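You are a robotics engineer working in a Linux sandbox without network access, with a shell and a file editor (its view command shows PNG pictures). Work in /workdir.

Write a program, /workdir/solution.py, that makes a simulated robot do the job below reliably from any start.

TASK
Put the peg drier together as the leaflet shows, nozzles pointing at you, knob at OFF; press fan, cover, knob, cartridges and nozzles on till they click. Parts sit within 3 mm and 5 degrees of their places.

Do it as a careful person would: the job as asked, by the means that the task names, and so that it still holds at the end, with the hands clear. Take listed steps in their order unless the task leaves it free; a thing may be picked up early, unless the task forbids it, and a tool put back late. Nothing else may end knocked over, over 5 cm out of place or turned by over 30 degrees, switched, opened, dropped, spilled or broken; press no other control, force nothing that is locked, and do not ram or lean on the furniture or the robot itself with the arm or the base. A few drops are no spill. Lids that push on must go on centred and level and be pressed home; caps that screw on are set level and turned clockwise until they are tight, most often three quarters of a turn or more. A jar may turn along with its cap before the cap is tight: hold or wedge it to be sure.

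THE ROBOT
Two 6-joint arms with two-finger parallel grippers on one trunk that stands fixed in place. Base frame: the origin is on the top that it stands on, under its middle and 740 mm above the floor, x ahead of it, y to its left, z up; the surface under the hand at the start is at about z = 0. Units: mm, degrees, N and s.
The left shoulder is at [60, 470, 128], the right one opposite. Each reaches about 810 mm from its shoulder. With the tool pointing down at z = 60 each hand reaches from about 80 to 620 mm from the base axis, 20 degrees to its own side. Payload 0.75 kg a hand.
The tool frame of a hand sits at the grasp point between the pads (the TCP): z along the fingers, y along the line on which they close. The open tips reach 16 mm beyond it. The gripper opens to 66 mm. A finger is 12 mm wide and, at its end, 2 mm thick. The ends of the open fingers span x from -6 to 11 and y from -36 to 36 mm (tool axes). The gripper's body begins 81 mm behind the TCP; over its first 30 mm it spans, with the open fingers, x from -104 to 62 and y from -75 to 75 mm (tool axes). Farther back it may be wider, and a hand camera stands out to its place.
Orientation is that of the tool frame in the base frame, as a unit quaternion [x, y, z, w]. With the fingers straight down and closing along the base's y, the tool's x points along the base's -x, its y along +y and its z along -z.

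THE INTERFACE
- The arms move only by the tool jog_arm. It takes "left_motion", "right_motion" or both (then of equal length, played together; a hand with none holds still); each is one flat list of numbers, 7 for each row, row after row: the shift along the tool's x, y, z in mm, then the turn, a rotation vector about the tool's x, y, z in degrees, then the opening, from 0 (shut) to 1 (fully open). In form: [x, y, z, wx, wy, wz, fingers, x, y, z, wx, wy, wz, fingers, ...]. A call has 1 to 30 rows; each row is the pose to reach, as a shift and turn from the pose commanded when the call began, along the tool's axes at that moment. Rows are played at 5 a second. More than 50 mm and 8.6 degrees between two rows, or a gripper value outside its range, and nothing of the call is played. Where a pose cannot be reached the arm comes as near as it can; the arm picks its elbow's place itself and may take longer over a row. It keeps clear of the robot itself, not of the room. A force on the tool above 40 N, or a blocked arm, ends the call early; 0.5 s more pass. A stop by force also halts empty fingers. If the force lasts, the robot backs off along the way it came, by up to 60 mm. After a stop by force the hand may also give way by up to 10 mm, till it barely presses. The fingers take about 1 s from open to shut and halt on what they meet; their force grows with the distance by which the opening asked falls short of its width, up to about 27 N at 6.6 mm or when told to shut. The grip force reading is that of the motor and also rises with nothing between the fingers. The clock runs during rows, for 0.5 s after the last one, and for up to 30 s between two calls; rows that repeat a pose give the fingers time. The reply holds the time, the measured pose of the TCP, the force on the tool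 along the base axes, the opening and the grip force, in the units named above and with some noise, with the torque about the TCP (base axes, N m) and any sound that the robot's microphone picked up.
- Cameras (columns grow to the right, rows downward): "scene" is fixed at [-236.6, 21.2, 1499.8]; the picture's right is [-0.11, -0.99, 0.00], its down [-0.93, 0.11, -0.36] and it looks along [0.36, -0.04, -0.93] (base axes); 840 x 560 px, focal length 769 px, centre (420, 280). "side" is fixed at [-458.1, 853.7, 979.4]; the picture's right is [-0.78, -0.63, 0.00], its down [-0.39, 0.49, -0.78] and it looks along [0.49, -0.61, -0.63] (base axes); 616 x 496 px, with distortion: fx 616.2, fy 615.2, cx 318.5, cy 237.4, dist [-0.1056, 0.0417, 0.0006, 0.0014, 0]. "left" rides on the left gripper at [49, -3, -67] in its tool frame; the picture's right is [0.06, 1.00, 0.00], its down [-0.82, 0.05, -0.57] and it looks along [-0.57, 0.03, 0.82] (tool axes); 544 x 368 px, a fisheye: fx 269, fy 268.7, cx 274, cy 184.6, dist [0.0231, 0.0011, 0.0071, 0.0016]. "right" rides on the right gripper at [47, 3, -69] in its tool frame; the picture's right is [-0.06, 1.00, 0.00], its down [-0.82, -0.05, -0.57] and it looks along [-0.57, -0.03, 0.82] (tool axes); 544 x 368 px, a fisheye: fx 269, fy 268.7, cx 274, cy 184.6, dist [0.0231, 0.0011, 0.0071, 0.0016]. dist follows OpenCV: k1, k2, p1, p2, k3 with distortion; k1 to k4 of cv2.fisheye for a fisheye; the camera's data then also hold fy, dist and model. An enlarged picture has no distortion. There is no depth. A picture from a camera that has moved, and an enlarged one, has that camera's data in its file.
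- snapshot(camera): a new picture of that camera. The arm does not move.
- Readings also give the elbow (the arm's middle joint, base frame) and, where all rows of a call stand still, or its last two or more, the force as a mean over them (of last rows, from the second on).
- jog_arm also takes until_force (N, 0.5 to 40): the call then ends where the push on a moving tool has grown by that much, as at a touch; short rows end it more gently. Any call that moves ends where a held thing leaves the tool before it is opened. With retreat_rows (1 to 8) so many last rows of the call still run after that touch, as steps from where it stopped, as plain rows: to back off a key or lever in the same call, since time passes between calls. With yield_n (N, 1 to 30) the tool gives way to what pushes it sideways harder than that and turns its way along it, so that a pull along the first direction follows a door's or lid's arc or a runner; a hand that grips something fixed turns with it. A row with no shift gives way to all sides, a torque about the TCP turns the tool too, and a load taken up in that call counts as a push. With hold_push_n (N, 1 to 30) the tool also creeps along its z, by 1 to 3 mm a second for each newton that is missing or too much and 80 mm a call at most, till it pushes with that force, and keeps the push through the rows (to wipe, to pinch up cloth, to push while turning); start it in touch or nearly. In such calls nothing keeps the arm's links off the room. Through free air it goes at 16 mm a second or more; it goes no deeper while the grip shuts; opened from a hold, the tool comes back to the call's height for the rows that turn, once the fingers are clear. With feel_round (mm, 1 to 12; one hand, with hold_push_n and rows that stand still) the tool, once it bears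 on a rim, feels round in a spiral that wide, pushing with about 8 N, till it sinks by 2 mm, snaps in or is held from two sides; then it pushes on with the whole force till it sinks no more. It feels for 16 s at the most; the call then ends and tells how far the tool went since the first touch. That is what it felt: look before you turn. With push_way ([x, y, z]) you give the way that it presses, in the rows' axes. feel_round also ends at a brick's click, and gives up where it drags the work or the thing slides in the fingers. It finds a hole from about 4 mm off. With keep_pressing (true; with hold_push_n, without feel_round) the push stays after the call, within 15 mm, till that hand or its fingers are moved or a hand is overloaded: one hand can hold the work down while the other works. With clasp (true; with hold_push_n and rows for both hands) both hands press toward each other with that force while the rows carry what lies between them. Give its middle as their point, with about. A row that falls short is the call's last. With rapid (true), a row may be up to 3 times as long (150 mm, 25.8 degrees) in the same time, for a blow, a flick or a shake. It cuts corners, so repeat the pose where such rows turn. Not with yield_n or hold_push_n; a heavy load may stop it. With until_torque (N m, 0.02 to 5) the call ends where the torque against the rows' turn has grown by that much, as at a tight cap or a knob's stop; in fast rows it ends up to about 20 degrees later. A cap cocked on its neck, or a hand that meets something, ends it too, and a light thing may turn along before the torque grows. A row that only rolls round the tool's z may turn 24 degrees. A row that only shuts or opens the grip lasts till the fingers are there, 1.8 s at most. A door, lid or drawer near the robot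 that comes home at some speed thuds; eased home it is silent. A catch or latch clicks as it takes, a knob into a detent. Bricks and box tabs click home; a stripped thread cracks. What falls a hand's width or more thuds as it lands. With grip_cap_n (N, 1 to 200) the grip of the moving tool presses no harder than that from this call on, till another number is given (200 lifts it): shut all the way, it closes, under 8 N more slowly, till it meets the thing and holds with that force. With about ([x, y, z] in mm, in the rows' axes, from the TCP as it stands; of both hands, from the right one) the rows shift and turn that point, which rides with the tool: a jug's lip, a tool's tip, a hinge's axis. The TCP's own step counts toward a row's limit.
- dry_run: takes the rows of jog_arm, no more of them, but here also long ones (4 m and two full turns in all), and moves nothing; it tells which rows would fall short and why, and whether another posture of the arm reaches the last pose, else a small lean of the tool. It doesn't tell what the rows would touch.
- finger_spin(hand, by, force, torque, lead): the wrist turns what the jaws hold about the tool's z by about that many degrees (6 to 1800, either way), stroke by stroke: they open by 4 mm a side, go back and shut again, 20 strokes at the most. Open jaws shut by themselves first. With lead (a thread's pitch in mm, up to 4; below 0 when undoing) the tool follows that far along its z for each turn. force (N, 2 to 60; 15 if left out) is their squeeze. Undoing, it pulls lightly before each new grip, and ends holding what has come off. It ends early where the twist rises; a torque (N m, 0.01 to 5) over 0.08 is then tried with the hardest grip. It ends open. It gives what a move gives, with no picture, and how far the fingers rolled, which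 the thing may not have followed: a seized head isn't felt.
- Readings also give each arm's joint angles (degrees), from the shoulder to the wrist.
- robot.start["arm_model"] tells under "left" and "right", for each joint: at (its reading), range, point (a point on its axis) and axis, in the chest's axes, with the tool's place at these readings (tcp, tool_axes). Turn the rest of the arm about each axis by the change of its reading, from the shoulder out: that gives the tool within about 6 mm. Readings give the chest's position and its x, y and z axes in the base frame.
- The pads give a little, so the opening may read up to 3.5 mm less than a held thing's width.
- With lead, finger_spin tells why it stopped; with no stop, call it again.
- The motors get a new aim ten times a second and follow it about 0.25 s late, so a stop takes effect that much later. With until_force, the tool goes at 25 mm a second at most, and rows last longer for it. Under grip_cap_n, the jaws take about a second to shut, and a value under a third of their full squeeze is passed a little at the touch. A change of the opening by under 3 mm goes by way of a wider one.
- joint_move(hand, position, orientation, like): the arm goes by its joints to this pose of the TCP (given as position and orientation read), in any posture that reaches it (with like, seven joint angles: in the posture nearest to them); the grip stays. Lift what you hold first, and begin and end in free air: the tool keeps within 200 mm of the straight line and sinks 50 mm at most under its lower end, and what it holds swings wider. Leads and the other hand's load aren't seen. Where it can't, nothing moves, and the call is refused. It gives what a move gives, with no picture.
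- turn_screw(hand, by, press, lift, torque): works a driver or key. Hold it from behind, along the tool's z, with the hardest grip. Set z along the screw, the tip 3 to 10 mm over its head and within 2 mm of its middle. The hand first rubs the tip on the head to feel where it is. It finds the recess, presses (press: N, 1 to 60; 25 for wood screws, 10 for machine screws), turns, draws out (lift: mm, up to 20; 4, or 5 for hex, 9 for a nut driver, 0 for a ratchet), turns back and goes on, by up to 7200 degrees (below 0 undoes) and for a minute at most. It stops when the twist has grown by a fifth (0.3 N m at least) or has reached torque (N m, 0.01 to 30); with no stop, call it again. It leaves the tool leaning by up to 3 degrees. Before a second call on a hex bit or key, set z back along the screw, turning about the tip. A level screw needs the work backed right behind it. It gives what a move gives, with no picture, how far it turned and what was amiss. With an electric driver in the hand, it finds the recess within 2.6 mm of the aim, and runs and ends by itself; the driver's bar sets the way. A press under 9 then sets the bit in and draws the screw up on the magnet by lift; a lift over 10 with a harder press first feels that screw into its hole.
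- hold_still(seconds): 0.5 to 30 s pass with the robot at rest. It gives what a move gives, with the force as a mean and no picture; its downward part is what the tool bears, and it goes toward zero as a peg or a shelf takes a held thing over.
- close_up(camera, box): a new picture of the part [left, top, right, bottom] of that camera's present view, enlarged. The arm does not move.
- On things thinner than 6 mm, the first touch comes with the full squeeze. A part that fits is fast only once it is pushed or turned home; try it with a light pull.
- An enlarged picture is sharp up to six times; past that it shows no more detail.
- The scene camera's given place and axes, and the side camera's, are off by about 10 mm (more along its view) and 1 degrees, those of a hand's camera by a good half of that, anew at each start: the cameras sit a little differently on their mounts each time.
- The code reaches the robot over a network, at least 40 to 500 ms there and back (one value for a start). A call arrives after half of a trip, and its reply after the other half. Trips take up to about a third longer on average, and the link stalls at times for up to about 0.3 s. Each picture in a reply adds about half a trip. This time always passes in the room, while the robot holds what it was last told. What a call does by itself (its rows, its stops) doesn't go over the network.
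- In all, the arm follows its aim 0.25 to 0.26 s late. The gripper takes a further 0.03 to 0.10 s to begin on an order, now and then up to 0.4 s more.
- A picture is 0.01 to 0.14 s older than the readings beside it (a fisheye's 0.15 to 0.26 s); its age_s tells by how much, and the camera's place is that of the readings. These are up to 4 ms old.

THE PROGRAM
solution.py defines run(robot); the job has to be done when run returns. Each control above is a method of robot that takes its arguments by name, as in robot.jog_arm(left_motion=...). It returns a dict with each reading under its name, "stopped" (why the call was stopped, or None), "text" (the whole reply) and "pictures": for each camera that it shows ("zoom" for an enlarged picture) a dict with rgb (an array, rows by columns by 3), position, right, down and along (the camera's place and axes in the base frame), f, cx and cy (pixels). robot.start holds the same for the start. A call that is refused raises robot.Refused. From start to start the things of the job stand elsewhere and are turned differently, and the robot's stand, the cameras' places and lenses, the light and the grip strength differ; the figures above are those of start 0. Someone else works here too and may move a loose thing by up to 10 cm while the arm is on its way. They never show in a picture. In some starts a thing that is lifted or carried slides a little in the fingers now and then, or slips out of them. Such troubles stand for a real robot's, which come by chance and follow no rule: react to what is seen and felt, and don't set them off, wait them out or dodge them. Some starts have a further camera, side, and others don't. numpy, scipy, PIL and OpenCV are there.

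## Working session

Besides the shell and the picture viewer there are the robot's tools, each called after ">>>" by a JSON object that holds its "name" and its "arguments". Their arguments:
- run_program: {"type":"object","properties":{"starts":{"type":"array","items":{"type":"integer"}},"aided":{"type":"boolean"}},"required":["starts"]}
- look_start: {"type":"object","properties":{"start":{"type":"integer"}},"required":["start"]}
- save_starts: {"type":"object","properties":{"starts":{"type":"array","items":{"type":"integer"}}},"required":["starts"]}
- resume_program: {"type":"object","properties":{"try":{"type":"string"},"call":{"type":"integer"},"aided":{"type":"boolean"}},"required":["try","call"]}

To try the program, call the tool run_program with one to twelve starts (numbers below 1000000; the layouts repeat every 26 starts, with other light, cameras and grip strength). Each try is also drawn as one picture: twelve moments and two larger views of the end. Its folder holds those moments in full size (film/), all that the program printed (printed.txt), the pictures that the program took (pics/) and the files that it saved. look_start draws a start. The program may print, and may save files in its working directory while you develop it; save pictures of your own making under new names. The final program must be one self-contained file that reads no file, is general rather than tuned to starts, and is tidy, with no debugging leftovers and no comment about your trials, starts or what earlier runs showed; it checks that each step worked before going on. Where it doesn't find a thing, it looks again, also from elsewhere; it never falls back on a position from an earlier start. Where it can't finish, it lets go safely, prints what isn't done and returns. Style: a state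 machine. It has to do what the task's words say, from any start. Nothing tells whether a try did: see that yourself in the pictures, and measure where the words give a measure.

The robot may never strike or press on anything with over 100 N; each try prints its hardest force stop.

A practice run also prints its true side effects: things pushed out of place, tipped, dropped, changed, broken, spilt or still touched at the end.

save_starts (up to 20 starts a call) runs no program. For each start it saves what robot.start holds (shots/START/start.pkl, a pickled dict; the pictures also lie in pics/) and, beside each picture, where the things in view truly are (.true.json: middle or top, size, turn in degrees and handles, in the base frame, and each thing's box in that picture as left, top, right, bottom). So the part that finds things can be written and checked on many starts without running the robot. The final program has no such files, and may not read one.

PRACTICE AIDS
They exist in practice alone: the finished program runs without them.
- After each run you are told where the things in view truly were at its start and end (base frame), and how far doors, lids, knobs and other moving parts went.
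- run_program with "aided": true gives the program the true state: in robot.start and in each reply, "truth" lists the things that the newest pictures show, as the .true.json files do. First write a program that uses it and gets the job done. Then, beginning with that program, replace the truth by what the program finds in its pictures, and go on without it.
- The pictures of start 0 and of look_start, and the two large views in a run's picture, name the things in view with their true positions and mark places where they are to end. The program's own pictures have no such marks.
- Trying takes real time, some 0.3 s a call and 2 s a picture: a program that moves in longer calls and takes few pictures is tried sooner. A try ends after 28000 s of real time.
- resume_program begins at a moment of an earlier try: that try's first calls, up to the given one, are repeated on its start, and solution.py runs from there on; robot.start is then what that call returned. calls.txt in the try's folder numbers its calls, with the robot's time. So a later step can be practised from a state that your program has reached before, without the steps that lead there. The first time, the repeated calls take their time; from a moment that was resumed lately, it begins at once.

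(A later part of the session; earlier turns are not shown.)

```bash
cd /workdir; cat src/h_job.py
```

```text
# ---------------------------------------------------------------- the job

UP = np.array([0, 0, 1.0])
PAD_POINT = np.array([0, 0, PAD])
MOST_SETBACKS = 40
MOST_MOVES = 90


class State(Enum):
    CALIBRATE = auto()
    SURVEY = auto()
    SEARCH = auto()
    PLAN = auto()
    TURN_BASE = auto()
    EXAMINE = auto()
    APPROACH = auto()
    PICK = auto()
    SET_DOWN = auto()
    LINE_UP = auto()
    ENTER = auto()
    PRESS = auto()
    CHECK = auto()
    RECOVER = auto()
    INSPECT = auto()
    GIVE_UP = auto()
    DONE = auto()


def halo(points, border):
    """The points, pushed out from their middle by a border."""
    return points + border * unit(points - (points.min(0) + points.max(0)) / 2)


def likeliest_offset(misses):
    """Where an opening most likely lies, given the offsets at which a part stood on its rim."""
    grid = np.array(list(product(np.arange(-3.6, 3.7, 0.3), repeat=2)))
    belief = np.exp(-norm(grid) / 0.8)
    for miss in misses:
        belief *= 1 - 0.92 * np.exp(-(norm(grid - miss) / 0.9) ** 4)
    return grid[(np.exp(-(norm(grid[:, None] - grid) / 0.8) ** 2) @ belief).argmax()]


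class Job:
    """The state machine: each state is the method of its name, and gives the next state."""

    def __init__(self, robot):
        self.robot, self.world = robot, World()
        self.arms = [Arm(robot, side) for side in SHOULDERS]
        self.planner = Planner(self.world, self.arms)
        self.rough_room = TRUNK + [CLUTTER]
        self.scene_error = np.eye(4)
        self.calibrated = False
        self.move, self.stroke, self.goal = NO_MOVE, None, None
        self.setbacks = self.moves = self.line_ups = self.searches = 0

    def run(self):
        state = State.CALIBRATE
        while state is not State.DONE:
            try:
                state = getattr(self, state.name.lower())()
            except (Setback, self.robot.Refused) as trouble:
                print(f"{state.name}: {trouble}")
                self.setbacks += 1
                state = State.RECOVER if self.setbacks < MOST_SETBACKS else State.GIVE_UP

    # -------- moving and looking

    def obstacles(self, arm):
        others = [solid for other in self.arms if other is not arm for solid in other.solids()]
        return (self.rough_room or self.world.obstacles()) + others

    def travel(self, arm, joints):
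        arm.travel(joints, self.obstacles(arm))

    def stow(self, but=None):
        for arm in sorted(self.arms, key=lambda arm: -arm.tool[Z, 3]):
            if arm is not but and np.abs(arm.joints - STOWED).max() > 5:
                self.travel(arm, STOWED)

    def overview(self):
        self.stow()
        view = scene_view(self.robot)
        view.pose, view.screens = self.scene_error @ view.pose, [solid for arm in self.arms for solid in arm.solids()]
        return view

    def look(self, arm, points, subject):
        """A picture from the hand's camera, in which all things but the subject may block the sight."""
        view = arm.look(points)
        view.screens += self.world.things([subject])
        if arm.held and arm.held is not subject:
            view.screens += arm.carried.solids()
        return view

    def sight(self, arm, thing):
        """Measures a resting part with the hand's camera; forgets it if it is not there."""
        view, model = self.look(arm, halo(thing.corners, 22), thing), thing.model
        guesses = [thing.pose]
        if view.pose[Z, Z] < -0.4:
            turns = turn(Z, np.arange(-16, 17, 8.0) if model.period or not thing.upright else [0])
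            guesses += search(view, model, shift(*thing.middle) @ turns @ shift(*-thing.middle) @ thing.pose, 20)[:1]
        pose, agreement = best_of(fit([view], model, guess, play_of(thing), 4, tries=6) for guess in guesses)
        if agreement < 0.55 or likeness(view, Thing(model, pose)) < 0.4:
            self.world.forget(thing)
            raise Setback(f"the {model.name} is not where it was")
        thing.pose, thing.examined = pose, True

    def measure_held(self, arm):
        """Measures how the part sits between the fingers."""
        model = arm.held.model
        if arm.opening < HOLDS[model].widths.min() - 8:
            raise Setback(f"the {model.name} slipped out")
        view = arm.look(halo(arm.carried.corners, 10))
        guess, pad = arm.carried.pose, arm.tool @ shift(z=PAD)
        pose, agreement = fit([view], model, guess, [3, 1, 3, 1.5, 6, 3], 4, pad)
        if agreement < 0.85:
            pose, agreement = best_of([(pose, agreement), fit([view], model, guess, [8, 1, 12, 2, 25, 6], 12, pad, 20)])
        if agreement < 0.5:
            raise Setback(f"the {model.name} does not show in the hand")
        arm.grasp = inv(arm.tool) @ pose

    def measure_base(self, arm, point):
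        """The base's pose as the hand's camera sees it round a point, with the view."""
        base = self.world.base
        view = self.look(arm, point + np.vstack([ring(115, base.pose[Z, 3] - point[Z]), ring(40)]), base)
        pivot = shift(point[X], point[Y], DECK)
        pose, agreement = fit([view], BASE, base.pose, [5, 5, 3, 0.4, 0.4, 1.5], 4, pivot)
        if agreement < 0.75:
            pose, agreement = best_of([(pose, agreement), fit([view], BASE, base.pose, [15, 15, 3, 0.4, 0.4, 5], 14, pivot, 15)])
        if agreement < 0.5:
            raise Setback("the base is not where it was")
        if norm(motion_of(inv(base.pose) @ pose) * [1, 1, 0, 0, 0, 2]) > 2.5:
            base.pose = level(pose, DECK)
        return pose, view

    def height(self):
        """How far the held part is above its seat."""
        return self.move.arm.carried.pose[Z, 3] - self.goal[Z, 3]

    def offset(self):
        """How far the held part is beside its seat."""
        return (place_of(self.move.arm.carried.pose) - place_of(self.goal))[:2]

    def tool_for(self, height, offset=(0, 0)):
        """The tool's pose that holds the part so far above and beside its goal."""
        return shift(*offset, height) @ self.goal @ inv(self.move.arm.grasp)

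    def let_go(self, arm):
        hold = HOLDS[arm.held.model]
        arm.relax()
        arm.set_grip(hold.opening)
        self.drop_claim(arm)
        arm.line(arm.tool @ shift(z=-hold.back), 9)

    def drop_claim(self, arm):
        arm.held, self.world.in_hand = None, None

    # -------- states: finding out

    def calibrate(self):
        """Finds the base, and corrects both arms and the scene camera by looking at it."""
        world, sightings = self.world, {}
        for arm in self.arms:
            arm.take_aim()
        view = self.overview()
        seen = find_base(view)
        world.base.pose = level(seen, DECK)
        world.find_fixtures(view)
        self.rough_room = TRUNK + [CLUTTER] + [solid.grown(25) for solid in world.walls() + world.leaflet.solids()]
        for arm in self.arms:
            self.stow(but=arm)
            for joints in calibration_postures(arm, place_of(world.base.pose), self.obstacles(arm)):
                self.travel(arm, joints)
                close = arm.look(world.base.corners)
                radius = 70 if len(sightings.get(arm, ())) < 2 else 30
                guess = search(close, BASE, world.base.pose @ turn(Z, np.arange(-10, 11, 2.0)), radius)[0]
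                pose, agreement = fit([close], BASE, guess, [20, 20, 20, 5, 5, 5], 10, tries=10)
                if agreement > 0.6:
                    sightings.setdefault(arm, []).append((arm.joints - arm.offsets, inv(close.pose) @ pose))
                    misfits = adjust(sightings, world.base)
        if min(len(sightings.get(arm, ())) for arm in self.arms) < 5 or np.sort(misfits)[-2] > 2.5:
            raise Setback("the sightings of the base do not agree")
        self.scene_error = world.base.pose @ inv(seen) @ self.scene_error
        self.calibrated = True
        return State.SURVEY

    def survey(self):
        """Finds everything from above."""
        world, view = self.world, self.overview()
        world.follow_base(view)
        if self.rough_room:
            world.find_fixtures(view)
        world.review(view)
        world.find_parts(view)
        return State.SEARCH

    def search(self):
        """Looks over the table with the hands' cameras for the parts that the scene camera does not show."""
        world = self.world
        self.rough_room = world.obstacles() + [CLUTTER]
        places = [place_of(world.base.pose)] + [np.array([x, y, 0.0]) for y in (-420, -140, 140, 420) for x in (130, 380, 590)]
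        for place in [thing.middle for thing in world.refuted[-1:]] + places:
            if not any(world.missing(model) > 0 for model in HOLDS):
                break
            for arm in sorted(self.arms, key=lambda arm: norm(place_of(arm.foot) - place)):
                self.stow(but=arm)
                postures, leans = viewpoints(arm, place, 400 - 40 * (self.searches % 3), self.obstacles(arm))
                if len(postures):
                    self.travel(arm, postures[(leans + 0.1 * norm(postures - arm.joints)).argmin()])
                    world.find_parts(arm.look(place + ring(230)))
                    break
        self.searches += 1
        self.rough_room = None
        return State.PLAN

    def plan(self):
        """Chooses what to do next."""
        world, self.moves, self.line_ups = self.world, self.moves + 1, 0
        step = next((step for step in world.steps if not all(seat.filled for seat in step)), None)
        if self.moves > MOST_MOVES:
            return State.GIVE_UP
        if world.in_hand:
            self.move = self.planner.put_away(self.move)
            return State.GIVE_UP if self.move is NO_MOVE else State.SET_DOWN
        if abs(wrap(yaw_of(world.base.pose) - FACING)) > (8 if self.stroke and not world.seated else 20):
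            move, self.stroke = self.planner.next_for_base()
            if move is None:
                return State.TURN_BASE
        elif step is None:
            return State.INSPECT
        else:
            move = self.planner.next_move(step)
        if move is NO_MOVE:
            self.setbacks += MOST_SETBACKS // 8
            raise Setback(f"no {step[0].model.name} can be brought to its place")
        self.move = move
        self.stow(but=move.arm)
        return State.APPROACH if move.thing.upright or move.thing.examined else State.EXAMINE

    def examine(self):
        """Finds out from two sides how a part lies."""
        arm, thing, views = self.move.arm, self.move.thing, []
        postures = viewpoints(arm, thing.middle, 190 + thing.model.radius, self.obstacles(arm), 15)[0]
        ways, last = unit(place_of(arm.tool_at(postures) @ arm.camera) - thing.middle), UP
        for apart in (0.0, 0.6) if len(postures) else ():
            chosen = (200 * np.abs(norm(ways - last) - apart) + 0.2 * norm(postures - arm.joints)).argmin()
            self.travel(arm, postures[chosen])
            views, last = views + [self.look(arm, thing.middle + ring(thing.model.radius + 45), thing)], ways[chosen]
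        if views:
            guesses = [thing] + [guess for view in views for _, guess in
                                 self.world.explanations(view, thing.model, view.pixels(thing.middle), [])]
            pose, agreement = best_of(fit(views, thing.model, guess.pose, [8, 8, 6, 6, 6, 10], 4, tries=2) for guess in guesses)
            if agreement < 0.45:
                self.world.forget(thing)
                raise Setback(f"the {thing.model.name} is not where it was")
            thing.pose = squared(thing.model, pose)
        thing.examined = True
        return State.PLAN

    # -------- states: handling

    def turn_base(self):
        """Sets the shut fingers of both hands in two sockets, and takes the base along its path."""
        path, tools = self.stroke
        for arm in self.arms:
            self.stow(but=arm) if arm is self.arms[0] else None
            arm.set_grip(0)
            self.travel(arm, arm.solve(tools[arm][0]))
            error = self.measure_base(arm, place_of(tools[arm][1]))[0] @ inv(path[0])
            if norm(place_of(error @ tools[arm][1]) - place_of(tools[arm][1])) > 20:
                raise Setback("the base is not where it was")
            arm.line(shift(z=22) @ error @ tools[arm][1], 10)
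            arm.settle(shift(z=16) @ error @ tools[arm][1], PAD_POINT, UP, 1.0)
            arm.ease(error @ tools[arm][1], PAD_POINT)
            if arm.miss(error @ tools[arm][1], PAD_POINT)[Z] > 4:
                raise Setback("the fingers missed the socket")
        postures = {arm: arm.solve(tools[arm][2:-1]) for arm in self.arms}
        count = len(path) - 1
        for rows in np.array_split(np.arange(count), 1 + count // 4) + [[count - 1]] * 2:
            jog_together({arm: postures[arm][rows] + arm.command - arm.joints for arm in self.arms})
        self.world.base.pose = path[-1]
        for arm in self.arms:
            arm.relax()
        for arm in self.arms:
            arm.line(shift(z=50) @ arm.tool, 8)
        return State.SURVEY

    def approach(self):
        """Brings the open hand before the part and looks at it."""
        arm, thing = self.move.arm, self.move.thing
        hold, planned = HOLDS[thing.model], thing.pose
        arm.grip = hold.opening / FULL_OPENING
        self.travel(arm, arm.solve(planned @ hold.grasps[self.move.choice] @ shift(z=-hold.back)))
        self.sight(arm, thing)
        return State.PICK if norm(motion_of(inv(planned) @ thing.pose)) < 12 else State.PLAN

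    def pick(self):
        arm, thing, choice = self.move.arm, self.move.thing, self.move.choice
        hold = HOLDS[thing.model]
        tool = thing.pose @ hold.grasps[choice]
        self.planner.failures.append((arm, tool))
        arm.line(tool @ shift(z=-35), 10)
        arm.settle(tool @ shift(z=-25), PAD_POINT, tool[:3, Z], 1.0)
        arm.settle(tool, PAD_POINT, tool[:3, Z], 2.0)
        arm.set_grip(0)
        if abs(arm.opening + 1.5 - hold.widths[choice[1]]) > 4:
            thing.examined = False
            raise Setback(f"the fingers did not shut on the {thing.model.name}")
        pad = shift(z=PAD)
        slip = motion_of(inv(arm.tool @ pad) @ tool @ pad) * [1, 0, 1, 0, 1, np.isfinite(hold.widths).all()]
        arm.grasp = pad @ pose_of(slip) @ inv(pad) @ inv(hold.grasps[choice])
        arm.held = self.world.in_hand = thing
        self.world.loose.remove(thing)
        arm.line(shift(z=45) @ arm.tool, 8)
        self.planner.failures.pop()
        return State.LINE_UP if self.move.seat else State.SET_DOWN

    def set_down(self):
        arm, thing, self.goal = self.move.arm, self.move.thing, self.move.goal
        self.planner.failures.append((arm, self.tool_for(0)))
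        self.travel(arm, arm.solve(self.tool_for(40)))
        self.measure_held(arm)
        arm.line(self.tool_for(14), 9)
        for height in (5, -4):
            arm.ease(self.tool_for(height), place_of(arm.grasp), step=3)
        thing.pose = shift(*self.offset()) @ self.goal
        self.world.loose.append(thing)
        self.let_go(arm)
        self.sight(arm, thing)
        self.planner.failures.pop()
        return State.PLAN

    def line_up(self):
        """Holds the part beside its seat and measures the one against the other."""
        arm, seat, world = self.move.arm, self.move.seat, self.world
        self.goal, self.line_ups = world.base.pose @ self.move.goal, self.line_ups + 1
        if self.line_ups == 1:
            self.planner.failures.append((arm, self.tool_for(0)))
        if self.line_ups > 3:
            raise Setback(f"the {seat.model.name} does not go home")
        self.travel(arm, self.peek(arm, seat))
        self.measure_held(arm)
        base, view = self.measure_base(arm, place_of(self.goal) + seat.entry * UP)
        self.goal = base @ self.move.goal
        if seat.model is NOZZLE:
            upright = base @ shift(*place_of(seat.pose)[:2], -20)
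            view.screens = arm.fingers() + arm.carried.solids()
            leaning, agreement = fit([view], TUBE, upright, [0.5, 0.5, 1, 1.2, 1.2, 0.1], 5, upright)
            if agreement < 0.5:
                raise Setback("the tube is not in its socket")
            self.goal = leaning @ inv(upright) @ self.goal
        arm.line(self.tool_for(seat.entry + 22), 10)
        return State.ENTER

    def peek(self, arm, seat):
        """A posture over the seat, so far aside that the camera sees past the part."""
        offsets = np.vstack([ring(distance, count=12)[:, :2] for distance in (20, 35, 50)] + [(0, 0)])
        tools = np.array([self.tool_for(seat.entry + 30, offset) for offset in offsets])
        joints = arm.solve(tools)
        joints, tools, offsets = (each[slack(joints) > -2] for each in (joints, tools, offsets))
        if not len(joints):
            raise Setback(f"the {arm.side} arm cannot reach the seat")
        gaps = arm.gaps(joints, self.obstacles(arm), load=arm.load(), limit=12)
        rim = carry(self.goal, ring(16, seat.entry))
        blocking = [solid.at(inv(arm.tool)) for solid in arm.fingers() + arm.carried.solids()]
        shown = [arm.sees(carry(inv(tool), rim), blocking).mean() for tool in tools]
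        return joints[(gaps / 6 + shown - norm(offsets) / 150).argmax()]

    def enter(self):
        """Lowers the part into the seat's opening, trying beside it where it stands on the rim."""
        arm, entry, misses = self.move.arm, self.move.seat.entry, []
        point, arm.clicked = place_of(arm.grasp), False
        for _ in range(3 + 3 * self.line_ups):
            offset = likeliest_offset(misses)
            arm.ease(self.tool_for(entry + 12, offset), point)
            arm.settle(self.tool_for(entry + 4, offset), point, UP, 0.35)
            arm.ease(self.tool_for(entry - 6, offset), point, step=3)
            if self.height() < entry - 3:
                return State.PRESS
            misses.append(self.offset())
        arm.line(self.tool_for(entry + 30), 8)
        return State.LINE_UP

    def press(self):
        """Pushes the part down, harder where it does not give, till it clicks or is home."""
        arm, seat, force = self.move.arm, self.move.seat, 3
        point = place_of(arm.grasp)
        while force < 30 and not arm.clicked:
            before = self.height()
            arm.press(self.tool_for(max(before - 7, 0), self.offset()), point, force)
            if before - self.height() < 1.5:
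                if not seat.clicks and self.height() < 2.5:
                    return State.CHECK
                force += 6
        if not arm.clicked:
            arm.press(self.tool_for(self.height(), self.offset()), point, -10)
            if self.height() > 2.5:
                arm.line(self.tool_for(seat.entry + 30, self.offset()), 6)
                return State.LINE_UP
        return State.CHECK

    def check(self):
        """Lets go of the part and measures how it sits."""
        arm, thing, seat = self.move.arm, self.move.thing, self.move.seat
        seat.filled = True
        self.let_go(arm)
        seat.filled = False
        home = self.measure_base(arm, place_of(self.goal))[0] @ self.move.goal
        view = self.look(arm, halo(carry(home, seat.model.corners), 14), None)
        play = 3.0 if seat.model is NOZZLE else 0.7
        thing.pose, agreement = fit([view], seat.model, home, [play, play, 6, 2, 2, 4], 4, home, 8)
        error = motion_of(inv(home) @ thing.pose)
        sits = agreement > 0.5 and abs(error[Z]) < 2.5 and norm(error[3:5]) < 4
        seat.filled = bool(arm.clicked or sits)
        if not seat.filled:
            self.world.loose.append(thing)
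            raise Setback(f"the {seat.model.name} does not sit in its place")
        self.planner.failures.pop()
        return State.PLAN

    # -------- states: recovering and ending

    def recover(self):
        """Takes each hand back from whatever it touches."""
        for arm in self.arms:
            arm.relax()
            if arm.held and arm.opening < HOLDS[arm.held.model].widths.min() - 8:
                self.drop_claim(arm)
            if not arm.held and arm.grip == 0 and arm.opening > 5:
                arm.set_grip(arm.opening + 15)
            if not self.rough_room:
                arm.back_off(self.obstacles(arm))
        return State.SURVEY if self.calibrated else State.CALIBRATE

    def inspect(self):
        """Takes the hands clear."""
        self.stow()
        print("The drier is put together.")
        return State.DONE

    def give_up(self):
        """Sets down what is held, takes the hands clear and tells what is not done."""
        for action in (self.recover, self.free_hand, self.stow):
            with suppress(Setback, self.robot.Refused):
                action()
        print("Not done:", ", ".join(seat.model.name for seat in self.world.seats if not seat.filled) or "turning the base")
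        return State.DONE

    def free_hand(self):
        if self.world.in_hand:
            self.move = self.planner.put_away(self.move)
            if self.move is not NO_MOVE:
                self.set_down()


def run(robot):
    Job(robot).run()
```

```bash
cd /workdir; cat src/d_arm.py
```

```text
# ---------------------------------------------------------------- the arms

SHOULDERS = {"left": (60, 470, 128), "right": (60, -470, 128)}
ELBOW, FOREARM, HAND = (59.55, 0, 300), 300.0, 199.8
LOWEST = np.array([-110, -70, 20, -150, 10, -168.0])
HIGHEST = np.array([110, 66, 160, 150, 120, 168.0])
STOWED = np.array([0, -12, 38, 0, 30, 0.0])
FRICTION = np.array([0.11, 0.05, 0.1, 0.14, 0.19, 0.12])
FRICTION_PER_LOAD = np.array([0, 0.72, 0.5, 0, 0.3, 0])
LEAST_REVERSAL = np.array([0.06, 0.3, 0.3, 0.25, 0.25, 0.2])
STIFFNESS = np.array([1100, 6900, 5900, 1200, 1300, 1000.0])
FULL_OPENING = 66.0
PAD = 10.0

FINGER = np.array([[16, -2, 8, 0, 2], [-42, -24, 24, 5, 27], [-56, -29, 27, 7, 27], [-74, -21, 18, 7, 27.0]])
UPPER_ARM = [block((-25, 25), (-25, 25), (130, 315))]
LOWER_ARM = [block((-45, 45), (-48, 48), (-30, 100)), block((-28, 28), (-28, 28), (90, 180)),
             block((-45, 45), (-48, 48), (170, 330))]
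GRIPPER = [block((-22, 28), (-76, 76), (-105, -72)), block((-40, 14), (-24, 24), (-135, -85)),
           block((-118, -62), (-23, 23), (-138, -93)), block((-65, -40), (-15, 15), (-135, -110)),
           block((38, 64), (-16, 16), (-98, -72)), block((-35, 35), (-40, 40), (-220, -135))]
LINK_BEADS = [np.vstack([solid.beads() for solid in link]) + [0, 0, 0, 4] for link in (UPPER_ARM, LOWER_ARM, GRIPPER)]


def finger_points(opening, way):
    """Points on the surface of one finger; FINGER holds its sections as z, x from, x to, y from, y to."""
    heights = np.array([16, 10, 2, -8, -19, -30, -42, -56, -74])
    sections = np.array([np.interp(-heights, -FINGER[:, 0], column) for column in FINGER.T]).T
    return np.array([(x, way * (opening / 2 + y), z) for z, x0, x1, y0, y1 in sections
                     for x in (x0, (x0 + x1) / 2, x1) for y in (y0, y1)])


def hand_beads(opening):
    points = np.vstack([finger_points(opening, way) for way in (-1, 1)])
    return np.vstack([LINK_BEADS[2], np.column_stack([points, np.zeros(len(points))])])


def links(foot, joints):
    """The poses of upper arm, forearm and tool."""
    waist, shoulder, elbow, roll, pitch, spin = np.moveaxis(joints, -1, 0)
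    upper = foot @ turn(Z, waist) @ turn(Y, shoulder)
    lower = upper @ shift(*ELBOW) @ turn(Y, elbow)
    return upper, lower, lower @ shift(z=FOREARM) @ turn(Z, roll) @ turn(Y, pitch) @ turn(Z, spin) @ shift(z=HAND)


def solve(foot, tool):
    """The joint angles for tool poses; not a number where the arm is too short."""
    tool = inv(foot) @ tool
    x, y, z = np.moveaxis(place_of(tool) - HAND * tool[..., :3, Z], -1, 0)
    upper, crook, out = norm(np.array(ELBOW)), np.arctan2(ELBOW[X], ELBOW[Z]), np.hypot(x, y)
    cosine = (out ** 2 + z ** 2 - upper ** 2 - FOREARM ** 2) / (2 * upper * FOREARM)
    bend = np.arccos(np.where(np.abs(cosine) <= 1, cosine, np.nan))
    lean = np.arctan2(out, z) - np.arctan2(FOREARM * np.sin(bend), upper + FOREARM * np.cos(bend))
    waist, shoulder, elbow = np.degrees([np.arctan2(y, x), lean - crook, bend + crook])
    wrist = turn(Y, -shoulder - elbow) @ turn(Z, -waist) @ tool
    roll, spin = np.arctan2(wrist[..., Y, Z], wrist[..., X, Z]), np.arctan2(wrist[..., Z, Y], -wrist[..., Z, X])
    return np.stack([waist, shoulder, elbow, np.degrees(roll), tilt_of(wrist), np.degrees(spin)], -1)


def slack(joints):
    """How far the joints are from a limit, or the wrist from the waist's axis; negative if not allowed."""
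    wrist_out = np.sin(np.radians(joints[..., 1] + 11)) + np.sin(np.radians(joints[..., 1] + joints[..., 2]))
    room = np.minimum(np.minimum(joints - LOWEST, HIGHEST - joints).min(-1), 100 * (wrist_out - 0.3))
    return np.nan_to_num(room, nan=-99.0)


def sag_of(joints):
    """How far gravity pulls each joint past its command."""
    shoulder, elbow, roll, pitch = np.radians(joints[1:5])
    upper, lower = np.sin(shoulder + 0.2), np.sin(shoulder + elbow)
    hand = lower * np.cos(pitch) + np.cos(shoulder + elbow) * np.sin(pitch) * np.cos(roll)
    return np.array([0, 0.655 * upper + 0.635 * lower + 0.05 * hand, 0.52 * lower + 0.06 * hand, 0, 0.25 * hand, 0])


def sweep(turns):
    """About how far any point of the arm moves at the most when the joints turn by these angles."""
    return np.radians(np.abs(turns)) @ [500, 500, 400, 180, 200, 100]


def between(start, end, spacing):
    return np.linspace(start, end, 2 + int(sweep(end - start) / spacing))


class Setback(Exception):
    """A step did not work; the job looks again and plans anew."""


class Arm:
    """One arm with its gripper and camera.

    `reading`, `aim` and commands are in the robot's own terms; `joints` and `tool` are corrected by the
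    calibration, which is `foot`, `offsets` and `mount`.
    """

    def __init__(self, robot, side):
        self.robot, self.side = robot, side
        self.nominal = self.foot = shift(*SHOULDERS[side])
        self.offsets, self.mount = np.zeros(6), np.eye(4)
        self.held, self.grasp, self.grip = None, None, 1.0
        self.ways, self.bias, self.clicked = np.zeros(6), np.zeros(6), False
        self.note(robot.start)
        self.aim = self.reading
        self.lens = robot.start["pictures"][side]
        self.white, self.bracket = white_of(self.lens), inv(self.reading) @ camera_pose(self.lens)

    def note(self, reply):
        self.reading = shift(*reply[f"{self.side}_position"])
        self.reading[:3, :3] = Rotation.from_quat(reply[f"{self.side}_orientation"]).as_matrix()
        self.opening, self.angles = reply[f"{self.side}_opening"], reply[f"{self.side}_joint angles"]
        for sound in re.findall(r"\b(snap|click|pop)\b", reply["text"]):
            self.clicked = sound != "pop"

    def solve(self, tool):
        return solve(self.foot, tool)

    def tool_at(self, joints):
        return links(self.foot, joints)[2]

    @property
    def joints(self):
        return solve(self.nominal, self.reading) + self.offsets

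    @property
    def command(self):
        return solve(self.nominal, self.aim) + self.offsets

    @property
    def tool(self):
        return self.tool_at(self.joints)

    @property
    def camera(self):
        """The camera's pose in the tool frame."""
        return self.bracket @ self.mount

    @property
    def carried(self):
        """The held part, where it is now."""
        return Thing(self.held.model, self.tool @ self.grasp)

    def slopes(self, point):
        """How a point of the tool moves with each joint, in mm a degree."""
        places = carry(self.tool_at(self.joints + 0.01 * np.eye(7, 6)), [point])[:, 0]
        return (places[:6] - places[6]).T / 0.01

    def fingers(self):
        return [Solid(finger_points(self.opening, way)).at(self.tool) for way in (-1, 1)]

    def solids(self, joints=None):
        poses = links(self.foot, self.joints if joints is None else joints)
        fingers = [Solid(finger_points(self.opening, way)) for way in (-1, 1)]
        return [solid.at(pose) for link, pose in zip((UPPER_ARM, LOWER_ARM, GRIPPER + fingers), poses) for solid in link]

    def gaps(self, joints, solids, opening=None, load=None, limit=30):
        """The room round the arm in each of the postures, with the beads of a load given in the tool frame."""
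        hand = hand_beads(self.opening if opening is None else opening)
        beads = [*LINK_BEADS[:2], hand if load is None else np.vstack([hand, load])]
        centres = np.concatenate([carry(pose, b[:, :3]) for pose, b in zip(links(self.foot, joints), beads)], -2)
        return clearance(centres, np.concatenate([b[:, 3] for b in beads]), solids, limit)

    def load(self):
        if self.held is None:
            return None
        beads = self.held.model.beads
        return np.column_stack([carry(self.grasp, beads[:, :3]), beads[:, 3]])

    def pixels(self, points):
        """Where the hand's camera shows points that are given in the tool frame."""
        local = carry(inv(self.camera), points)
        angles = np.arctan2(norm(local[:, :2]), local[:, Z])[:, None]
        return unit(local[:, :2]) * angles * self.lens["f"] + [self.lens["cx"], self.lens["cy"]]

    def sees(self, points, solids):
        """Which points the hand's camera sees past the solids; both are given in the tool frame."""
        pixels, size = self.pixels(points), np.array(self.lens["rgb"].shape[1::-1])
        hidden = np.any([solid.hides(place_of(self.camera), points, 2) for solid in solids], 0)
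        return ((pixels > 15) & (pixels < size - 15)).all(1) & ~hidden

    def look(self, points):
        """An enlarged picture that holds the given points, taken once the arm has come to rest."""
        time.sleep(0.5)
        picture = close_up(self.robot, self.side, self.pixels(carry(inv(self.tool), points)))
        self.reading = camera_pose(picture) @ inv(self.bracket)
        view = View.of(picture, self.tool @ self.camera, self.white)
        view.screens = self.fingers()
        return view

    def rows(self, commands):
        """The rows of a call that commands these postures."""
        poses = links(self.nominal, np.asarray(commands) - self.offsets)[2]
        return poses, np.column_stack([motion_of(inv(self.aim) @ poses), np.full(len(poses), self.grip)])

    def jog(self, commands):
        jog_together({self: commands})

    def take_aim(self):
        """Makes sure of the commanded pose, which the readings do not tell."""
        turned = Rotation.from_matrix(self.aim[:3, :3]).as_quat().tolist()
        with suppress(self.robot.Refused):
            self.note(self.robot.joint_move(hand=self.side, position=place_of(self.aim).tolist(), orientation=turned,
                                            like=self.angles))
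            self.bias = np.zeros(6)

    def command_for(self, joints, ways, torques=0.0):
        """The command that takes the joints to a posture along these ways, against gravity, friction and torques."""
        load = torques / STIFFNESS - sag_of(joints)
        return joints + self.bias + load + ways * (FRICTION + FRICTION_PER_LOAD * np.abs(load))

    def learn(self, before):
        """Corrects the commands' bias by what the joints did in a move through free air."""
        surplus = self.command - self.command_for(self.joints, self.ways)
        telling = ((self.joints - before) * self.ways > 0.2) | (surplus * self.ways > 0)
        self.bias += 0.7 * telling * surplus.clip(-0.7, 0.7)

    def play(self, commands):
        """Plays commanded postures, adding rows where a step is too long for one."""
        rows = [self.command]
        for end in commands:
            tools = self.tool_at(np.linspace(rows[-1], end, 11))
            steps = 10 * motion_of(inv(tools[:-1]) @ tools[1:])
            count = 1 + int(max(norm(steps[:, :3]).max() / 47, norm(steps[:, 3:]).max() / 8.2))
            rows += list(np.linspace(rows[-1], end, count + 1)[1:])
        rows = np.array(rows[1:])
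        while len(rows):
            count = np.sum(np.maximum.accumulate(norm(self.rows(rows[:30])[1][:, 3:6])) < 165)
            self.jog(rows[:count])
            rows = rows[count:]

    def follow(self, path):
        """Takes the joints through the postures in free air."""
        commands, before = [], self.joints
        for last, joints in zip([before, *path], path):
            self.ways = np.where(np.abs(joints - last) > 0.1, np.sign(joints - last), self.ways)
            commands += [self.command_for(joints, self.ways)]
        self.play(commands)
        self.learn(before)
        if np.abs(path[-1] - self.joints).max() > 5:
            raise Setback(f"the {self.side} arm did not get where it was sent")

    def line(self, goal, step=15.0):
        """Moves the tool straight to the goal, by `step` mm a row."""
        start = self.tool
        motion = motion_of(inv(start) @ goal)
        count = 1 + int(max(norm(motion[:3]), 4 * norm(motion[3:])) / step)
        path = self.solve(start @ pose_of(motion * np.linspace(0, 1, count + 1)[1:, None]))
        if slack(path).min() < -4:
            raise Setback(f"the {self.side} arm cannot follow a line")
        self.follow(path)

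    def reachable(self, tool):
        """The posture for a pose of the tool that is close by."""
        joints = self.solve(tool)
        if not np.abs(joints - self.joints).max() < 45:
            raise Setback(f"the {self.side} arm cannot reach its aim")
        return joints

    def glide(self, command, point, step):
        """Changes the command evenly, by `step` mm a row at a point of the tool."""
        count = 1 + int(norm(self.slopes(point) @ (command - self.command)) / step)
        self.play(np.linspace(self.command, command, count + 1)[1:])

    def ease(self, goal, point):
        """A short move in free air that puts a point of the tool in its place, sparing the joints small reversals."""
        joints, slopes = self.joints, self.slopes(point)
        steps = self.reachable(goal) - joints
        idle = np.abs(steps) < np.where(np.sign(steps) == self.ways, 0.03, LEAST_REVERSAL)
        missing, free = slopes @ (steps * idle), slopes * ~idle
        steps = steps * ~idle + np.linalg.solve(free.T @ free + np.eye(6), free.T @ missing)
        self.ways = np.where(idle, self.ways, np.sign(steps))
        self.glide(np.where(idle, self.command, self.command_for(joints + steps, self.ways)), point, 6)
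        self.learn(joints)

    def miss(self, goal, point):
        """How far a point of the tool is from where it would be at the goal."""
        return (carry(self.tool, [point]) - carry(goal, [point]))[0]

    def home_in(self, goal, point, way, tolerance):
        """Nears the goal along the way in ever shorter steps, till a point of the tool is on the line to it."""
        for distance in (11, 7, 5, 3.5, 2.5):
            self.ease(shift(*-distance * way) @ goal, point)
            if distance <= 7 and norm(np.cross(self.miss(goal, point), way)) < tolerance:
                break

    def lower(self, depth):
        """Shifts the command straight down."""
        self.glide(self.reachable(shift(z=-depth) @ self.tool_at(self.command)), np.zeros(3), 2.5)

    def press(self, goal, point, force):
        """Commands what it takes to bear straight down at a point of the tool, with the tool at the goal."""
        torques = -force * np.degrees(self.slopes(point)[Z])
        loaded = np.abs(torques) > 30 * abs(force)
        self.ways = np.where(loaded, np.sign(torques), self.ways)
        self.glide(self.command_for(self.reachable(goal), loaded * self.ways, torques), point, 3)

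    def relax(self):
        """Takes back any push, leaving the tool where it is."""
        self.play([self.command_for(self.joints, 0)])

    def route(self, goal, solids):
        """The shortest way to a posture, over a few in between; it may be narrow only near its ends."""
        start, load = self.joints, self.load()
        ends = np.array([start, goal])
        end_gaps = self.gaps(ends, solids, load=load) - 2
        lifts = [end - [0, lift, 0, 0, 0, 0] for end in (start, goal) for lift in (8, 18, 35)]
        random = np.random.default_rng(0)
        for count, widening in ((0, 0.15), (40, 0.15), (120, 0.07), (120, 0)):
            mixes = start + random.uniform(size=(count, 6)) * (goal - start)
            mixes += random.normal(size=(count, 6)) * [15, 15, 20, 15, 20, 15] - [0, 15, 10, 0, 0, 0]
            stops = np.vstack([lifts, mixes])
            stops = np.vstack([start, goal, stops[(self.gaps(stops, solids, load=load) > 10) & (slack(stops) > 0)]])
            lengths, checked = norm((stops[:, None] - stops) * [1, 1, 1, 0.5, 0.5, 0.3]) + 10, set()
            for _ in range(150):
                total, before = dijkstra(lengths, indices=0, return_predecessors=True)
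                if np.isinf(total[1]):
                    break
                order = [1]
                while order[0] != 0:
                    order.insert(0, before[order[0]])
                for a, b in set(zip(order, order[1:])) - checked:
                    way = between(stops[a], stops[b], 20)
                    need = (end_gaps + widening * sweep(way[:, None] - ends)).min(1).clip(None, 22)
                    if (self.gaps(way, solids, load=load) < need).any():
                        lengths[a, b] = lengths[b, a] = 0
                        break
                    checked.add((a, b))
                else:
                    return stops[order]
        raise Setback(f"no clear way for the {self.side} arm")

    def travel(self, goal, solids):
        """Moves to a posture by a clear way, starting and stopping gently."""
        if slack(goal) < -4:
            raise Setback(f"the {self.side} arm cannot reach its aim")
        stops = self.route(goal, solids)
        dense = np.vstack([between(a, b, 8) for a, b in zip(stops, stops[1:])])
        poses = self.tool_at(dense)
        steps = motion_of(inv(poses[:-1]) @ poses[1:])
        paces = np.maximum(norm(steps[:, :3]) / 36, norm(steps[:, 3:]) / 7)
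        clock = np.append(0, np.maximum(paces, np.abs(np.diff(dense, axis=0)).max(1) / 9).cumsum())
        count = int(clock[-1]) + 3
        speeds = np.minimum(1, np.minimum(np.arange(1, count + 1), np.arange(count, 0, -1)) / 3)
        times = speeds.cumsum() / speeds.sum() * clock[-1]
        self.bias = np.zeros(6)
        self.follow(np.array([np.interp(times, clock, column) for column in dense.T]).T)
        if np.abs(self.bias).max() > 0.45:
            self.take_aim()

    def back_off(self, solids):
        """Draws the hand out of a tight place, straight up or along the fingers."""
        options = np.array([shift(z=50) @ self.tool] + ([] if self.held else [self.tool @ shift(z=-50)]))
        options = options[slack(self.solve(options)) > -4]
        if len(options) and self.gaps(self.joints[None], solids, load=self.load())[0] < 12:
            self.line(options[self.gaps(self.solve(options), solids, load=self.load()).argmax()], 8)

        self.grip = float(np.clip(opening / FULL_OPENING, 0, 1))
        self.jog([self.command] * 2)


def jog_together(commands):
    """Plays commanded postures for one arm, or as many for each of both, in one call."""
    plans = {arm: arm.rows(postures) for arm, postures in commands.items()}
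    motions = {f"{arm.side}_motion": rows.ravel().round(3).tolist() for arm, (_, rows) in plans.items()}
    reply = next(iter(plans)).robot.jog_arm(**motions)
    for arm, (poses, _) in plans.items():
        arm.note(reply)
        arm.aim, arm.bias = (arm.reading, np.zeros(6)) if reply["stopped"] else (poses[-1], arm.bias)
    if reply["stopped"]:
        raise Setback(reply["stopped"])
    if "out of reach" in reply["text"]:
        raise Setback("a pose was out of reach")


def close_up(robot, camera, pixels):
    """An enlarged picture of the part of a camera's view that holds the given pixels."""
    size = np.array(robot.start["pictures"][camera]["rgb"].shape[1::-1])
    low, high = pixels.min(0).clip(0, size - 60), pixels.max(0).clip(60, size)
    spare = np.maximum(60 - (high - low), 0) / 2
    box = np.append(low - spare, high + spare).round().astype(int).tolist()
    return robot.close_up(camera=camera, box=box)["pictures"]["zoom"]


def scene_view(robot, scale=0.8):
    """Enlarged pictures of the table from the scene camera, joined into one that looks straight down."""
    wide = robot.start["pictures"]["scene"]
    camera = View.of(wide, camera_pose(wide), white_of(wide))
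    space = block((-130, 780), (-680, 640), (0, 170)).corners
    ground = np.array([camera.eye + (corner - camera.eye) * camera.eye[Z] / (camera.eye - corner)[Z] for corner in space])
    left, far, size = ground[:, Y].max(), ground[:, X].max(), (np.ptp(ground, axis=0)[[Y, X]] / scale).astype(int)
    grid = np.mgrid[:size[1], :size[0]].astype(np.float32) * scale
    spots = camera.pixels(np.dstack([far - grid[0], left - grid[1], 0 * grid[0]]))
    pixels = camera.pixels(space).clip(0, camera.size)
    zoom = np.clip(camera.depths(np.array([300, 0, 0])) / camera.f / scale, 1.5, 3.5)
    counts = np.ceil(np.ptp(pixels, axis=0) / camera.size * zoom - 0.2).astype(int)
    cuts = [np.linspace(low, high, count + 1) for low, high, count in zip(pixels.min(0), pixels.max(0), counts)]
    rgb = sample(wide["rgb"], spots) * 0
    for (x0, x1), (y0, y1) in product(*(zip(cut, cut[1:]) for cut in cuts)):
        inside = cv2.inRange(spots, (x0 - 0.5, y0 - 0.5), (x1 - 0.5, y1 - 0.5)) > 0
        if inside.mean() > 0.002:
            tile = close_up(robot, "scene", np.array([(x0 - 3, y0 - 3), (x1 + 3, y1 + 3)]))
            within = (spots[inside] - camera.centre) * tile["f"] / camera.f + [tile["cx"] - 0.5, tile["cy"] - 0.5]
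            full = np.zeros_like(spots)
            full[inside] = within
            rgb[inside] = sample(tile["rgb"], full)[inside]
    picture = {"rgb": rgb, "known": rgb.any(2, keepdims=True), "f": camera.eye[Z] / scale,
               "cx": (left - camera.eye[Y]) / scale + 0.5, "cy": (far - camera.eye[X]) / scale + 0.5}
    return View.of(picture, shift(*camera.eye) @ turn(Z, -90) @ turn(X, 180), white_of(wide))
```

```bash
cd /workdir; cat src/a_geometry.py src/b_models.py
```

```text
"""Assembles the peg shoe drier with two soft arms, guided by the cameras.

The arms are first calibrated against the drier's base. Each part is then found by fitting its shape
to the edges in pictures, picked up, measured again in the hand, lined up with its seat, pressed home
and checked. Units are mm, degrees and N; a pose is a 4 x 4 matrix in the robot's base frame.
"""
import re
import time
from contextlib import suppress
from dataclasses import dataclass, replace
from enum import Enum, auto
from itertools import product

import cv2
import numpy as np
from scipy.optimize import least_squares
from scipy.sparse.csgraph import dijkstra
from scipy.spatial import ConvexHull
from scipy.spatial.transform import Rotation


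# ---------------------------------------------------------------- poses and convex bodies

X, Y, Z = 0, 1, 2
inv = np.linalg.inv


def norm(vectors):
    return np.linalg.norm(vectors, axis=-1)


def unit(vectors):
    return vectors / (norm(vectors)[..., None] + 1e-12)


def wrap(degrees, period=360):
    return (degrees + period / 2) % period - period / 2


def shift(x=0.0, y=0.0, z=0.0):
    pose = np.tile(np.eye(4), np.broadcast(x, y, z).shape + (1, 1))
    pose[..., X, 3], pose[..., Y, 3], pose[..., Z, 3] = x, y, z
    return pose


def turn(axis, degrees):
    angle = np.radians(degrees)
    pose = np.tile(np.eye(4), np.shape(angle) + (1, 1))
    i, j = (axis + 1) % 3, (axis + 2) % 3
    pose[..., i, i] = pose[..., j, j] = np.cos(angle)
    pose[..., j, i], pose[..., i, j] = np.sin(angle), -np.sin(angle)
    return pose


def pose_of(motion):
    """The pose for a shift and a rotation vector, given as six numbers."""
    motion = np.asarray(motion, float)
    pose = shift(*motion.T[:3])
    pose[..., :3, :3] = Rotation.from_rotvec(motion[..., 3:], degrees=True).as_matrix()
    return pose


def motion_of(pose):
    spin = Rotation.from_matrix(pose[..., :3, :3]).as_rotvec(degrees=True)
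    return np.concatenate([pose[..., :3, 3], spin], -1)


def carry(pose, points):
    return np.asarray(points) @ np.swapaxes(pose[..., :3, :3], -1, -2) + pose[..., None, :3, 3]


def place_of(pose):
    return pose[..., :3, 3]


def yaw_of(pose):
    return np.degrees(np.arctan2(pose[..., Y, X], pose[..., X, X]))


def tilt_of(pose):
    return np.degrees(np.arccos(np.clip(pose[..., Z, Z], -1, 1)))


def level(pose, height):
    """The pose set upright at the given height."""
    return shift(pose[X, 3], pose[Y, 3], height) @ turn(Z, yaw_of(pose))


class Solid:
    """A convex body, kept as its corners and its bounding planes."""

    def __init__(self, corners, planes=None):
        self.corners = np.asarray(corners, float)
        if planes is None:
            planes = np.unique(ConvexHull(self.corners).equations.round(4), axis=0)
        self.planes = planes
        self.low, self.high = self.corners.min(0), self.corners.max(0)

    def at(self, pose):
        return Solid(carry(pose, self.corners), self.planes @ inv(pose))

    def grown(self, margin):
        middle = self.corners.mean(0)
        return Solid(self.corners + margin * np.sign(self.corners - middle), self.planes - [0, 0, 0, margin])

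    def heights(self, points):
        """How far the points lie outside each of the planes."""
        return points @ self.planes[:, :3].T + self.planes[:, 3]

    def hides(self, eye, points, margin):
        """Which points lie behind this body, grown by the margin, as seen from the eye."""
        start, end = self.heights(eye) - margin, self.heights(points) - margin
        crossing = start / (start - end + 1e-12)
        enter = np.where(start > 0, np.where(end < 0, crossing, np.inf), 0).max(1)
        leave = np.where((start <= 0) & (end > 0), crossing, 1).min(1)
        return enter < leave

    def beads(self):
        """Balls (x, y, z, radius) that fill the body's bounding box."""
        radius = (self.high - self.low).min() / 2
        counts = np.ceil((self.high - self.low - 2 * radius) / (1.3 * radius) + 0.8).astype(int)
        rows = [np.linspace(a + radius, b - radius, n) for a, b, n in zip(self.low, self.high, counts)]
        return np.array([(*centre, 1.25 * radius) for centre in product(*rows)])


def block(xs, ys, zs):
    return Solid(list(product(xs, ys, zs)))


def ring(radius, height=0.0, count=36):
    angle = (np.arange(count) + 0.3) * 2 * np.pi / count
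    return np.stack([radius * np.cos(angle), radius * np.sin(angle), np.full(count, float(height))], 1)


def lathe(*profile):
    """The round body through the given (radius, height) pairs."""
    return Solid(np.vstack([ring(radius, height) for radius, height in profile]))


def clearance(centres, radii, solids, limit):
    """The least gap between each set of balls (..., n, 3) and the solids, up to the limit."""
    points = centres.reshape(-1, 3)
    radii = np.broadcast_to(radii, centres.shape[:-1]).ravel()
    gaps = np.full(len(points), float(limit))
    reach = limit + radii.max()
    low, high = points.min(0) - reach, points.max(0) + reach
    for solid in solids:
        if (solid.high > low).all() and (solid.low < high).all():
            beyond = np.maximum(solid.low - points, points - solid.high)
            beyond = np.maximum(np.maximum(beyond[:, X], beyond[:, Y]), beyond[:, Z])
            near = np.flatnonzero(beyond - radii < gaps)
            distance = np.maximum(solid.heights(points[near]).max(1), beyond[near])
            gaps[near] = np.minimum(gaps[near], distance - radii[near])
    return gaps.reshape(centres.shape[:-1]).min(-1)


# ---------------------------------------------------------------- shapes of the parts

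def mark(points, across, sight=(-1.0, 1.0)):
    """Edge points on an upward face: place, way from strong to weak, face normal and range of sight."""
    count = len(points)
    return np.hstack([points, across, np.tile([0, 0, 1.0], (count, 1)), np.tile(sight, (count, 1))])


def circle(x, y, z, radius, outward=1, sight=(-1.0, 1.0)):
    ways = ring(1.0, count=int(np.clip(2.5 * radius, 20, 44)))
    return mark([x, y, z] + radius * ways, outward * ways, sight)


def rectangle(x, y, z, half_x, half_y, outward=1, sight=(-1.0, 1.0), spacing=2.5):
    points, ways = [], []
    for side, (depth, length) in enumerate([(half_x, half_y), (half_y, half_x)] * 2):
        pose = shift(x, y, z) @ turn(Z, 90 * side)
        along = np.linspace(-0.85, 0.85, max(2, int(2 * length / spacing))) * length
        points += [carry(pose, [(depth, a, 0) for a in along])]
        ways += [outward * pose[:3, X]] * len(along)
    return mark(np.vstack(points), np.array(ways), sight)


def posed(pose, marks):
    spin = pose[:3, :3].T
    return np.hstack([carry(pose, marks[:, :3]), marks[:, 3:6] @ spin, marks[:, 6:9] @ spin, marks[:, 9:]])


class Model:
    """A thing's shape, with its origin under its middle: convex bodies, and edges that show on them.

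    `shade` names the picture channel in which the outline shows; `marks` maps channels to further edges.
    `period` is the turn after which it looks the same (0 if round). `lies` gives the ways it can lie on its
    side and `propped` the ways it may lean on something, each as a spin about its own axis and a tilt.
    """

    def __init__(self, name, shade, solids, period=360, lies=(), propped=(), **marks):
        self.name, self.shade, self.solids, self.period = name, shade, solids, period
        self.marks = {channel: np.vstack(edges) for channel, edges in marks.items()}
        self.corners = np.vstack([solid.corners for solid in solids])
        low, high = self.corners.min(0), self.corners.max(0)
        self.middle, self.height, self.radius = (low + high) / 2, high[Z], norm(high - low) / 2
        self.beads = np.vstack([solid.beads() for solid in solids])
        self.rests = [self.resting(turn(Y, tilt) @ turn(Z, spin)) for spin, tilt in [(0, 0), *lies, *propped]]
        self.lies = self.rests[1:1 + len(lies)]

    def resting(self, pose, floor=0.0, place=(0, 0)):
        """The pose moved so that the thing touches the floor with its middle over the place."""
        x, y = place - carry(pose, [self.middle])[0, :2]
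        return shift(x, y, floor - carry(pose, self.corners)[:, Z].min()) @ pose


def rounded_block(half_x, half_y, height, edge):
    cuts = [(a, b, c) for a, b, c in product((0, edge), repeat=3) if a + b + c == 2 * edge]
    return Solid([(i * (half_x - a), j * (half_y - b), height / 2 + k * (height / 2 - c))
                  for a, b, c in cuts for i, j, k in product((-1, 1), repeat=3)])


def nozzle_model():
    """A cup that tapers along a curve to a mouth, which looks along -y."""
    ahead, heights, leans, radii = np.array([(0, 28, 0, 16.3), (0.9, 37.4, 11, 16.1), (3.6, 46.1, 23, 15.8),
                                             (8, 54, 34, 15.2), (13.9, 61.3, 43, 14.4), (21.4, 68.3, 50, 13.3),
                                             (30.2, 75.2, 54, 12)]).T
    poses = shift(0, -ahead, heights) @ turn(X, leans)
    rings = [carry(pose, ring(radius, count=24)) for pose, radius in zip(poses, radii)]
    solids = [lathe((16.9, 0), (16.9, 28.5))] + [Solid(np.vstack(pair)) for pair in zip(rings, rings[1:])]
    return Model("nozzle", "orange", solids, lies=[(11, 90), (169, 90), (270, 105)],
                 bright=[posed(poses[-1], circle(0, 0, -0.1, 8.95, -1))])


DECK = 62.0
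SOCKETS = [(-120, 50), (-120, -50), (120, 50), (120, -50)]
BAYS = [(-58.1, -4.5), (58.1, -4.5)]
WELL, PIN = (0, 45), (0, -52)
LABELS = np.array([(-30.5, -52, 0), (30.5, -52, 0), (0, -82.5, 0), (0, -21, 0)])


def base_model():
    """The base, with its origin on the deck and its front toward -y."""
    far, near = (0.2, 1), (-1, -0.25)
    solids = [block((-160, 160), (-95, 95), (-DECK, 0)), lathe((3, 0), (3, 10)).at(shift(*PIN))]
    edges = [rectangle(0, 0, 0, 160, 95, -1, (0.02, 1), 6), circle(*WELL, 0, 26.2, -1, far)]
    for x, y in SOCKETS:
        solids += [lathe((16.5, 0), (16.5, 7)).at(shift(x, y))]
        edges += [circle(x, y, 7, 16.5, 1, far), circle(x, y, 7, 13.3, -1), circle(x, y, 0, 16.5, -1, near)]
    for x, y in BAYS:
        solids += [block((x - 12, x + 12), (y - 18.5, y + 18.5), (0, 14))]
        edges += [rectangle(x, y, 14, 12, 18.5, 1, far, 4), rectangle(x, y, 14, 9.5, 15.5, -1, far, 4),
                  rectangle(x, y, 0, 12, 18.5, -1, near, 4)]
    return Model("base", None, solids, bright=edges)


def leaflet_model():
    """The leaflet on its wedge, with its origin under its lower edge."""
    face = shift(z=1) @ turn(X, 60)
    wedge = Solid([(x, y, z) for x in (-212, 212) for y, z in ((0, 0), (152, 265), (190, 265), (190, 0))])
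    cells = np.array([(x, 184.5, 0) for x in range(-95, 200, 8)])
    prints = [rectangle(101, 45.5, 0, 57.5, 34.3, -1, spacing=5), mark(cells, np.tile([0, 1, 0], (len(cells), 1)))]
    return Model("leaflet", None, [wedge], any=[posed(face, rectangle(0, 152, 0, 211.5, 152, spacing=12))],
                 bright=[posed(face, marks) for marks in prints])


def rack_model():
    places = (-90, -30, 30, 90)
    solids = [block((-120, 120), (-70, 73), (0, 8)), block((-120, 120), (13, 73), (8, 32))]
    solids += [lathe((11.5, 8), (11.5, 24)).at(shift(x, -40)) for x in places]
    return Model("rack", "wood", solids, bright=[circle(x, 43, 32, 14, -1) for x in places])


TABLE = Model("table", None, [block((-400, 400), (-600, 600), (-40, 0))],
              bright=[rectangle(0, 0, 0, 400, 600, spacing=12)])
LEAFLET, RACK, BASE = leaflet_model(), rack_model(), base_model()
COLLARS = Model("collars", None, BASE.solids[:1], teal=[circle(x, y, 7, 16.5, -1, (0.15, 1)) for x, y in SOCKETS],
                bright=[circle(x, y, 7, 13.3, -1) for x, y in SOCKETS])
FAN = Model("fan", "red", [lathe((21, 0), (21, 2.4)), lathe((6.9, 2.4), (6.9, 31), (6.2, 32))], 0, [(0, 116)])
FILTER = Model("filter", "any", [lathe((25.5, 0), (25.5, 26))], 0, [(0, 90)],
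               bright=[circle(0, 0, 26, 10.8), circle(0, 0, 26, 25.5, -1)])
COVER = Model("cover", "teal", [lathe((29.5, 0), (29.5, 23.3), (28.2, 24.4))], 0, [(0, 90)],
              bright=[circle(0, 0, 25, r + 1.15 * way, -way) for r in (6.9, 11.9, 16.9, 21.9) for way in (-1, 1)])
CARTRIDGE = Model("cartridge", "green", [rounded_block(9, 15, 40, 1.0)], 180, [(0, 90), (90, 90)],
                  bright=[posed(turn(Z, side) @ turn(X, 90), rectangle(0, z, 9, 10.5, 1.05, -1, (-0.7, 0.7)))
                          for side in (90, 270) for z in (21.3, 25.7, 30.0, 34.4)])
KNOB = Model("knob", "orange", [lathe((16, 0), (16, 13), (14.9, 18.6), (13.6, 19.8))], 360, [(0, 90)],
             orange=[rectangle(0, 8.3, 20, 1.65, 6.3, -1, spacing=0.8)])
TRAY = Model("tray", "teal", [block((-29, 29), (-85, 85), (0, 16))], 180,
             teal=[circle(0, y, 2, 17.5, -1) for y in (-50, 50)])
TUBE = Model("tube", "any", [lathe((12, 0), (13, 1.5), (13, 27)), lathe((21, 27), (21, 30)),
                             lathe((15, 30), (15, 145)), lathe((13, 145), (13, 160.2), (11, 162.5))],
             0, [(0, 93)], [(0, 65), (0, 115)], bright=[circle(0, 0, 163, 9.3, -1)])
NOZZLE = nozzle_model()


@dataclass(eq=False)
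class Thing:
    model: Model
    pose: np.ndarray
    examined: bool = False

    def solids(self):
        return [solid.at(self.pose) for solid in self.model.solids]

    @property
    def middle(self):
        return carry(self.pose, [self.model.middle])[0]

    @property
    def upright(self):
        return tilt_of(self.pose) < 10

    @property
    def corners(self):
        return carry(self.pose, self.model.corners)


def solids_of(things):
    return [solid for thing in things for solid in thing.solids()]


@dataclass(eq=False)
class Seat:
    """A part's place on the base; `entry` is how far above it the part first meets something."""
    model: Model
    pose: np.ndarray
    entry: float
    clicks: bool
    filled: bool = False


def leaflet_steps():
    """The seats in the leaflet's order, grouped into steps within which the order is free."""
    return [[Seat(FAN, shift(*WELL, -20), 12.5, True)],
            [Seat(FILTER, shift(*WELL, -7), 6, False)],
            [Seat(COVER, shift(*WELL), 19, True)],
            [Seat(CARTRIDGE, shift(*bay), 14, True) for bay in BAYS],
            [Seat(KNOB, shift(*PIN), 10, True)],
            [Seat(TRAY, shift(x), 7, False) for x in (-120, 120)],
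            [Seat(TUBE, shift(*socket, -20), 27, False) for socket in SOCKETS],
            [Seat(NOZZLE, shift(*socket, 125), 18, True) for socket in SOCKETS]]
```

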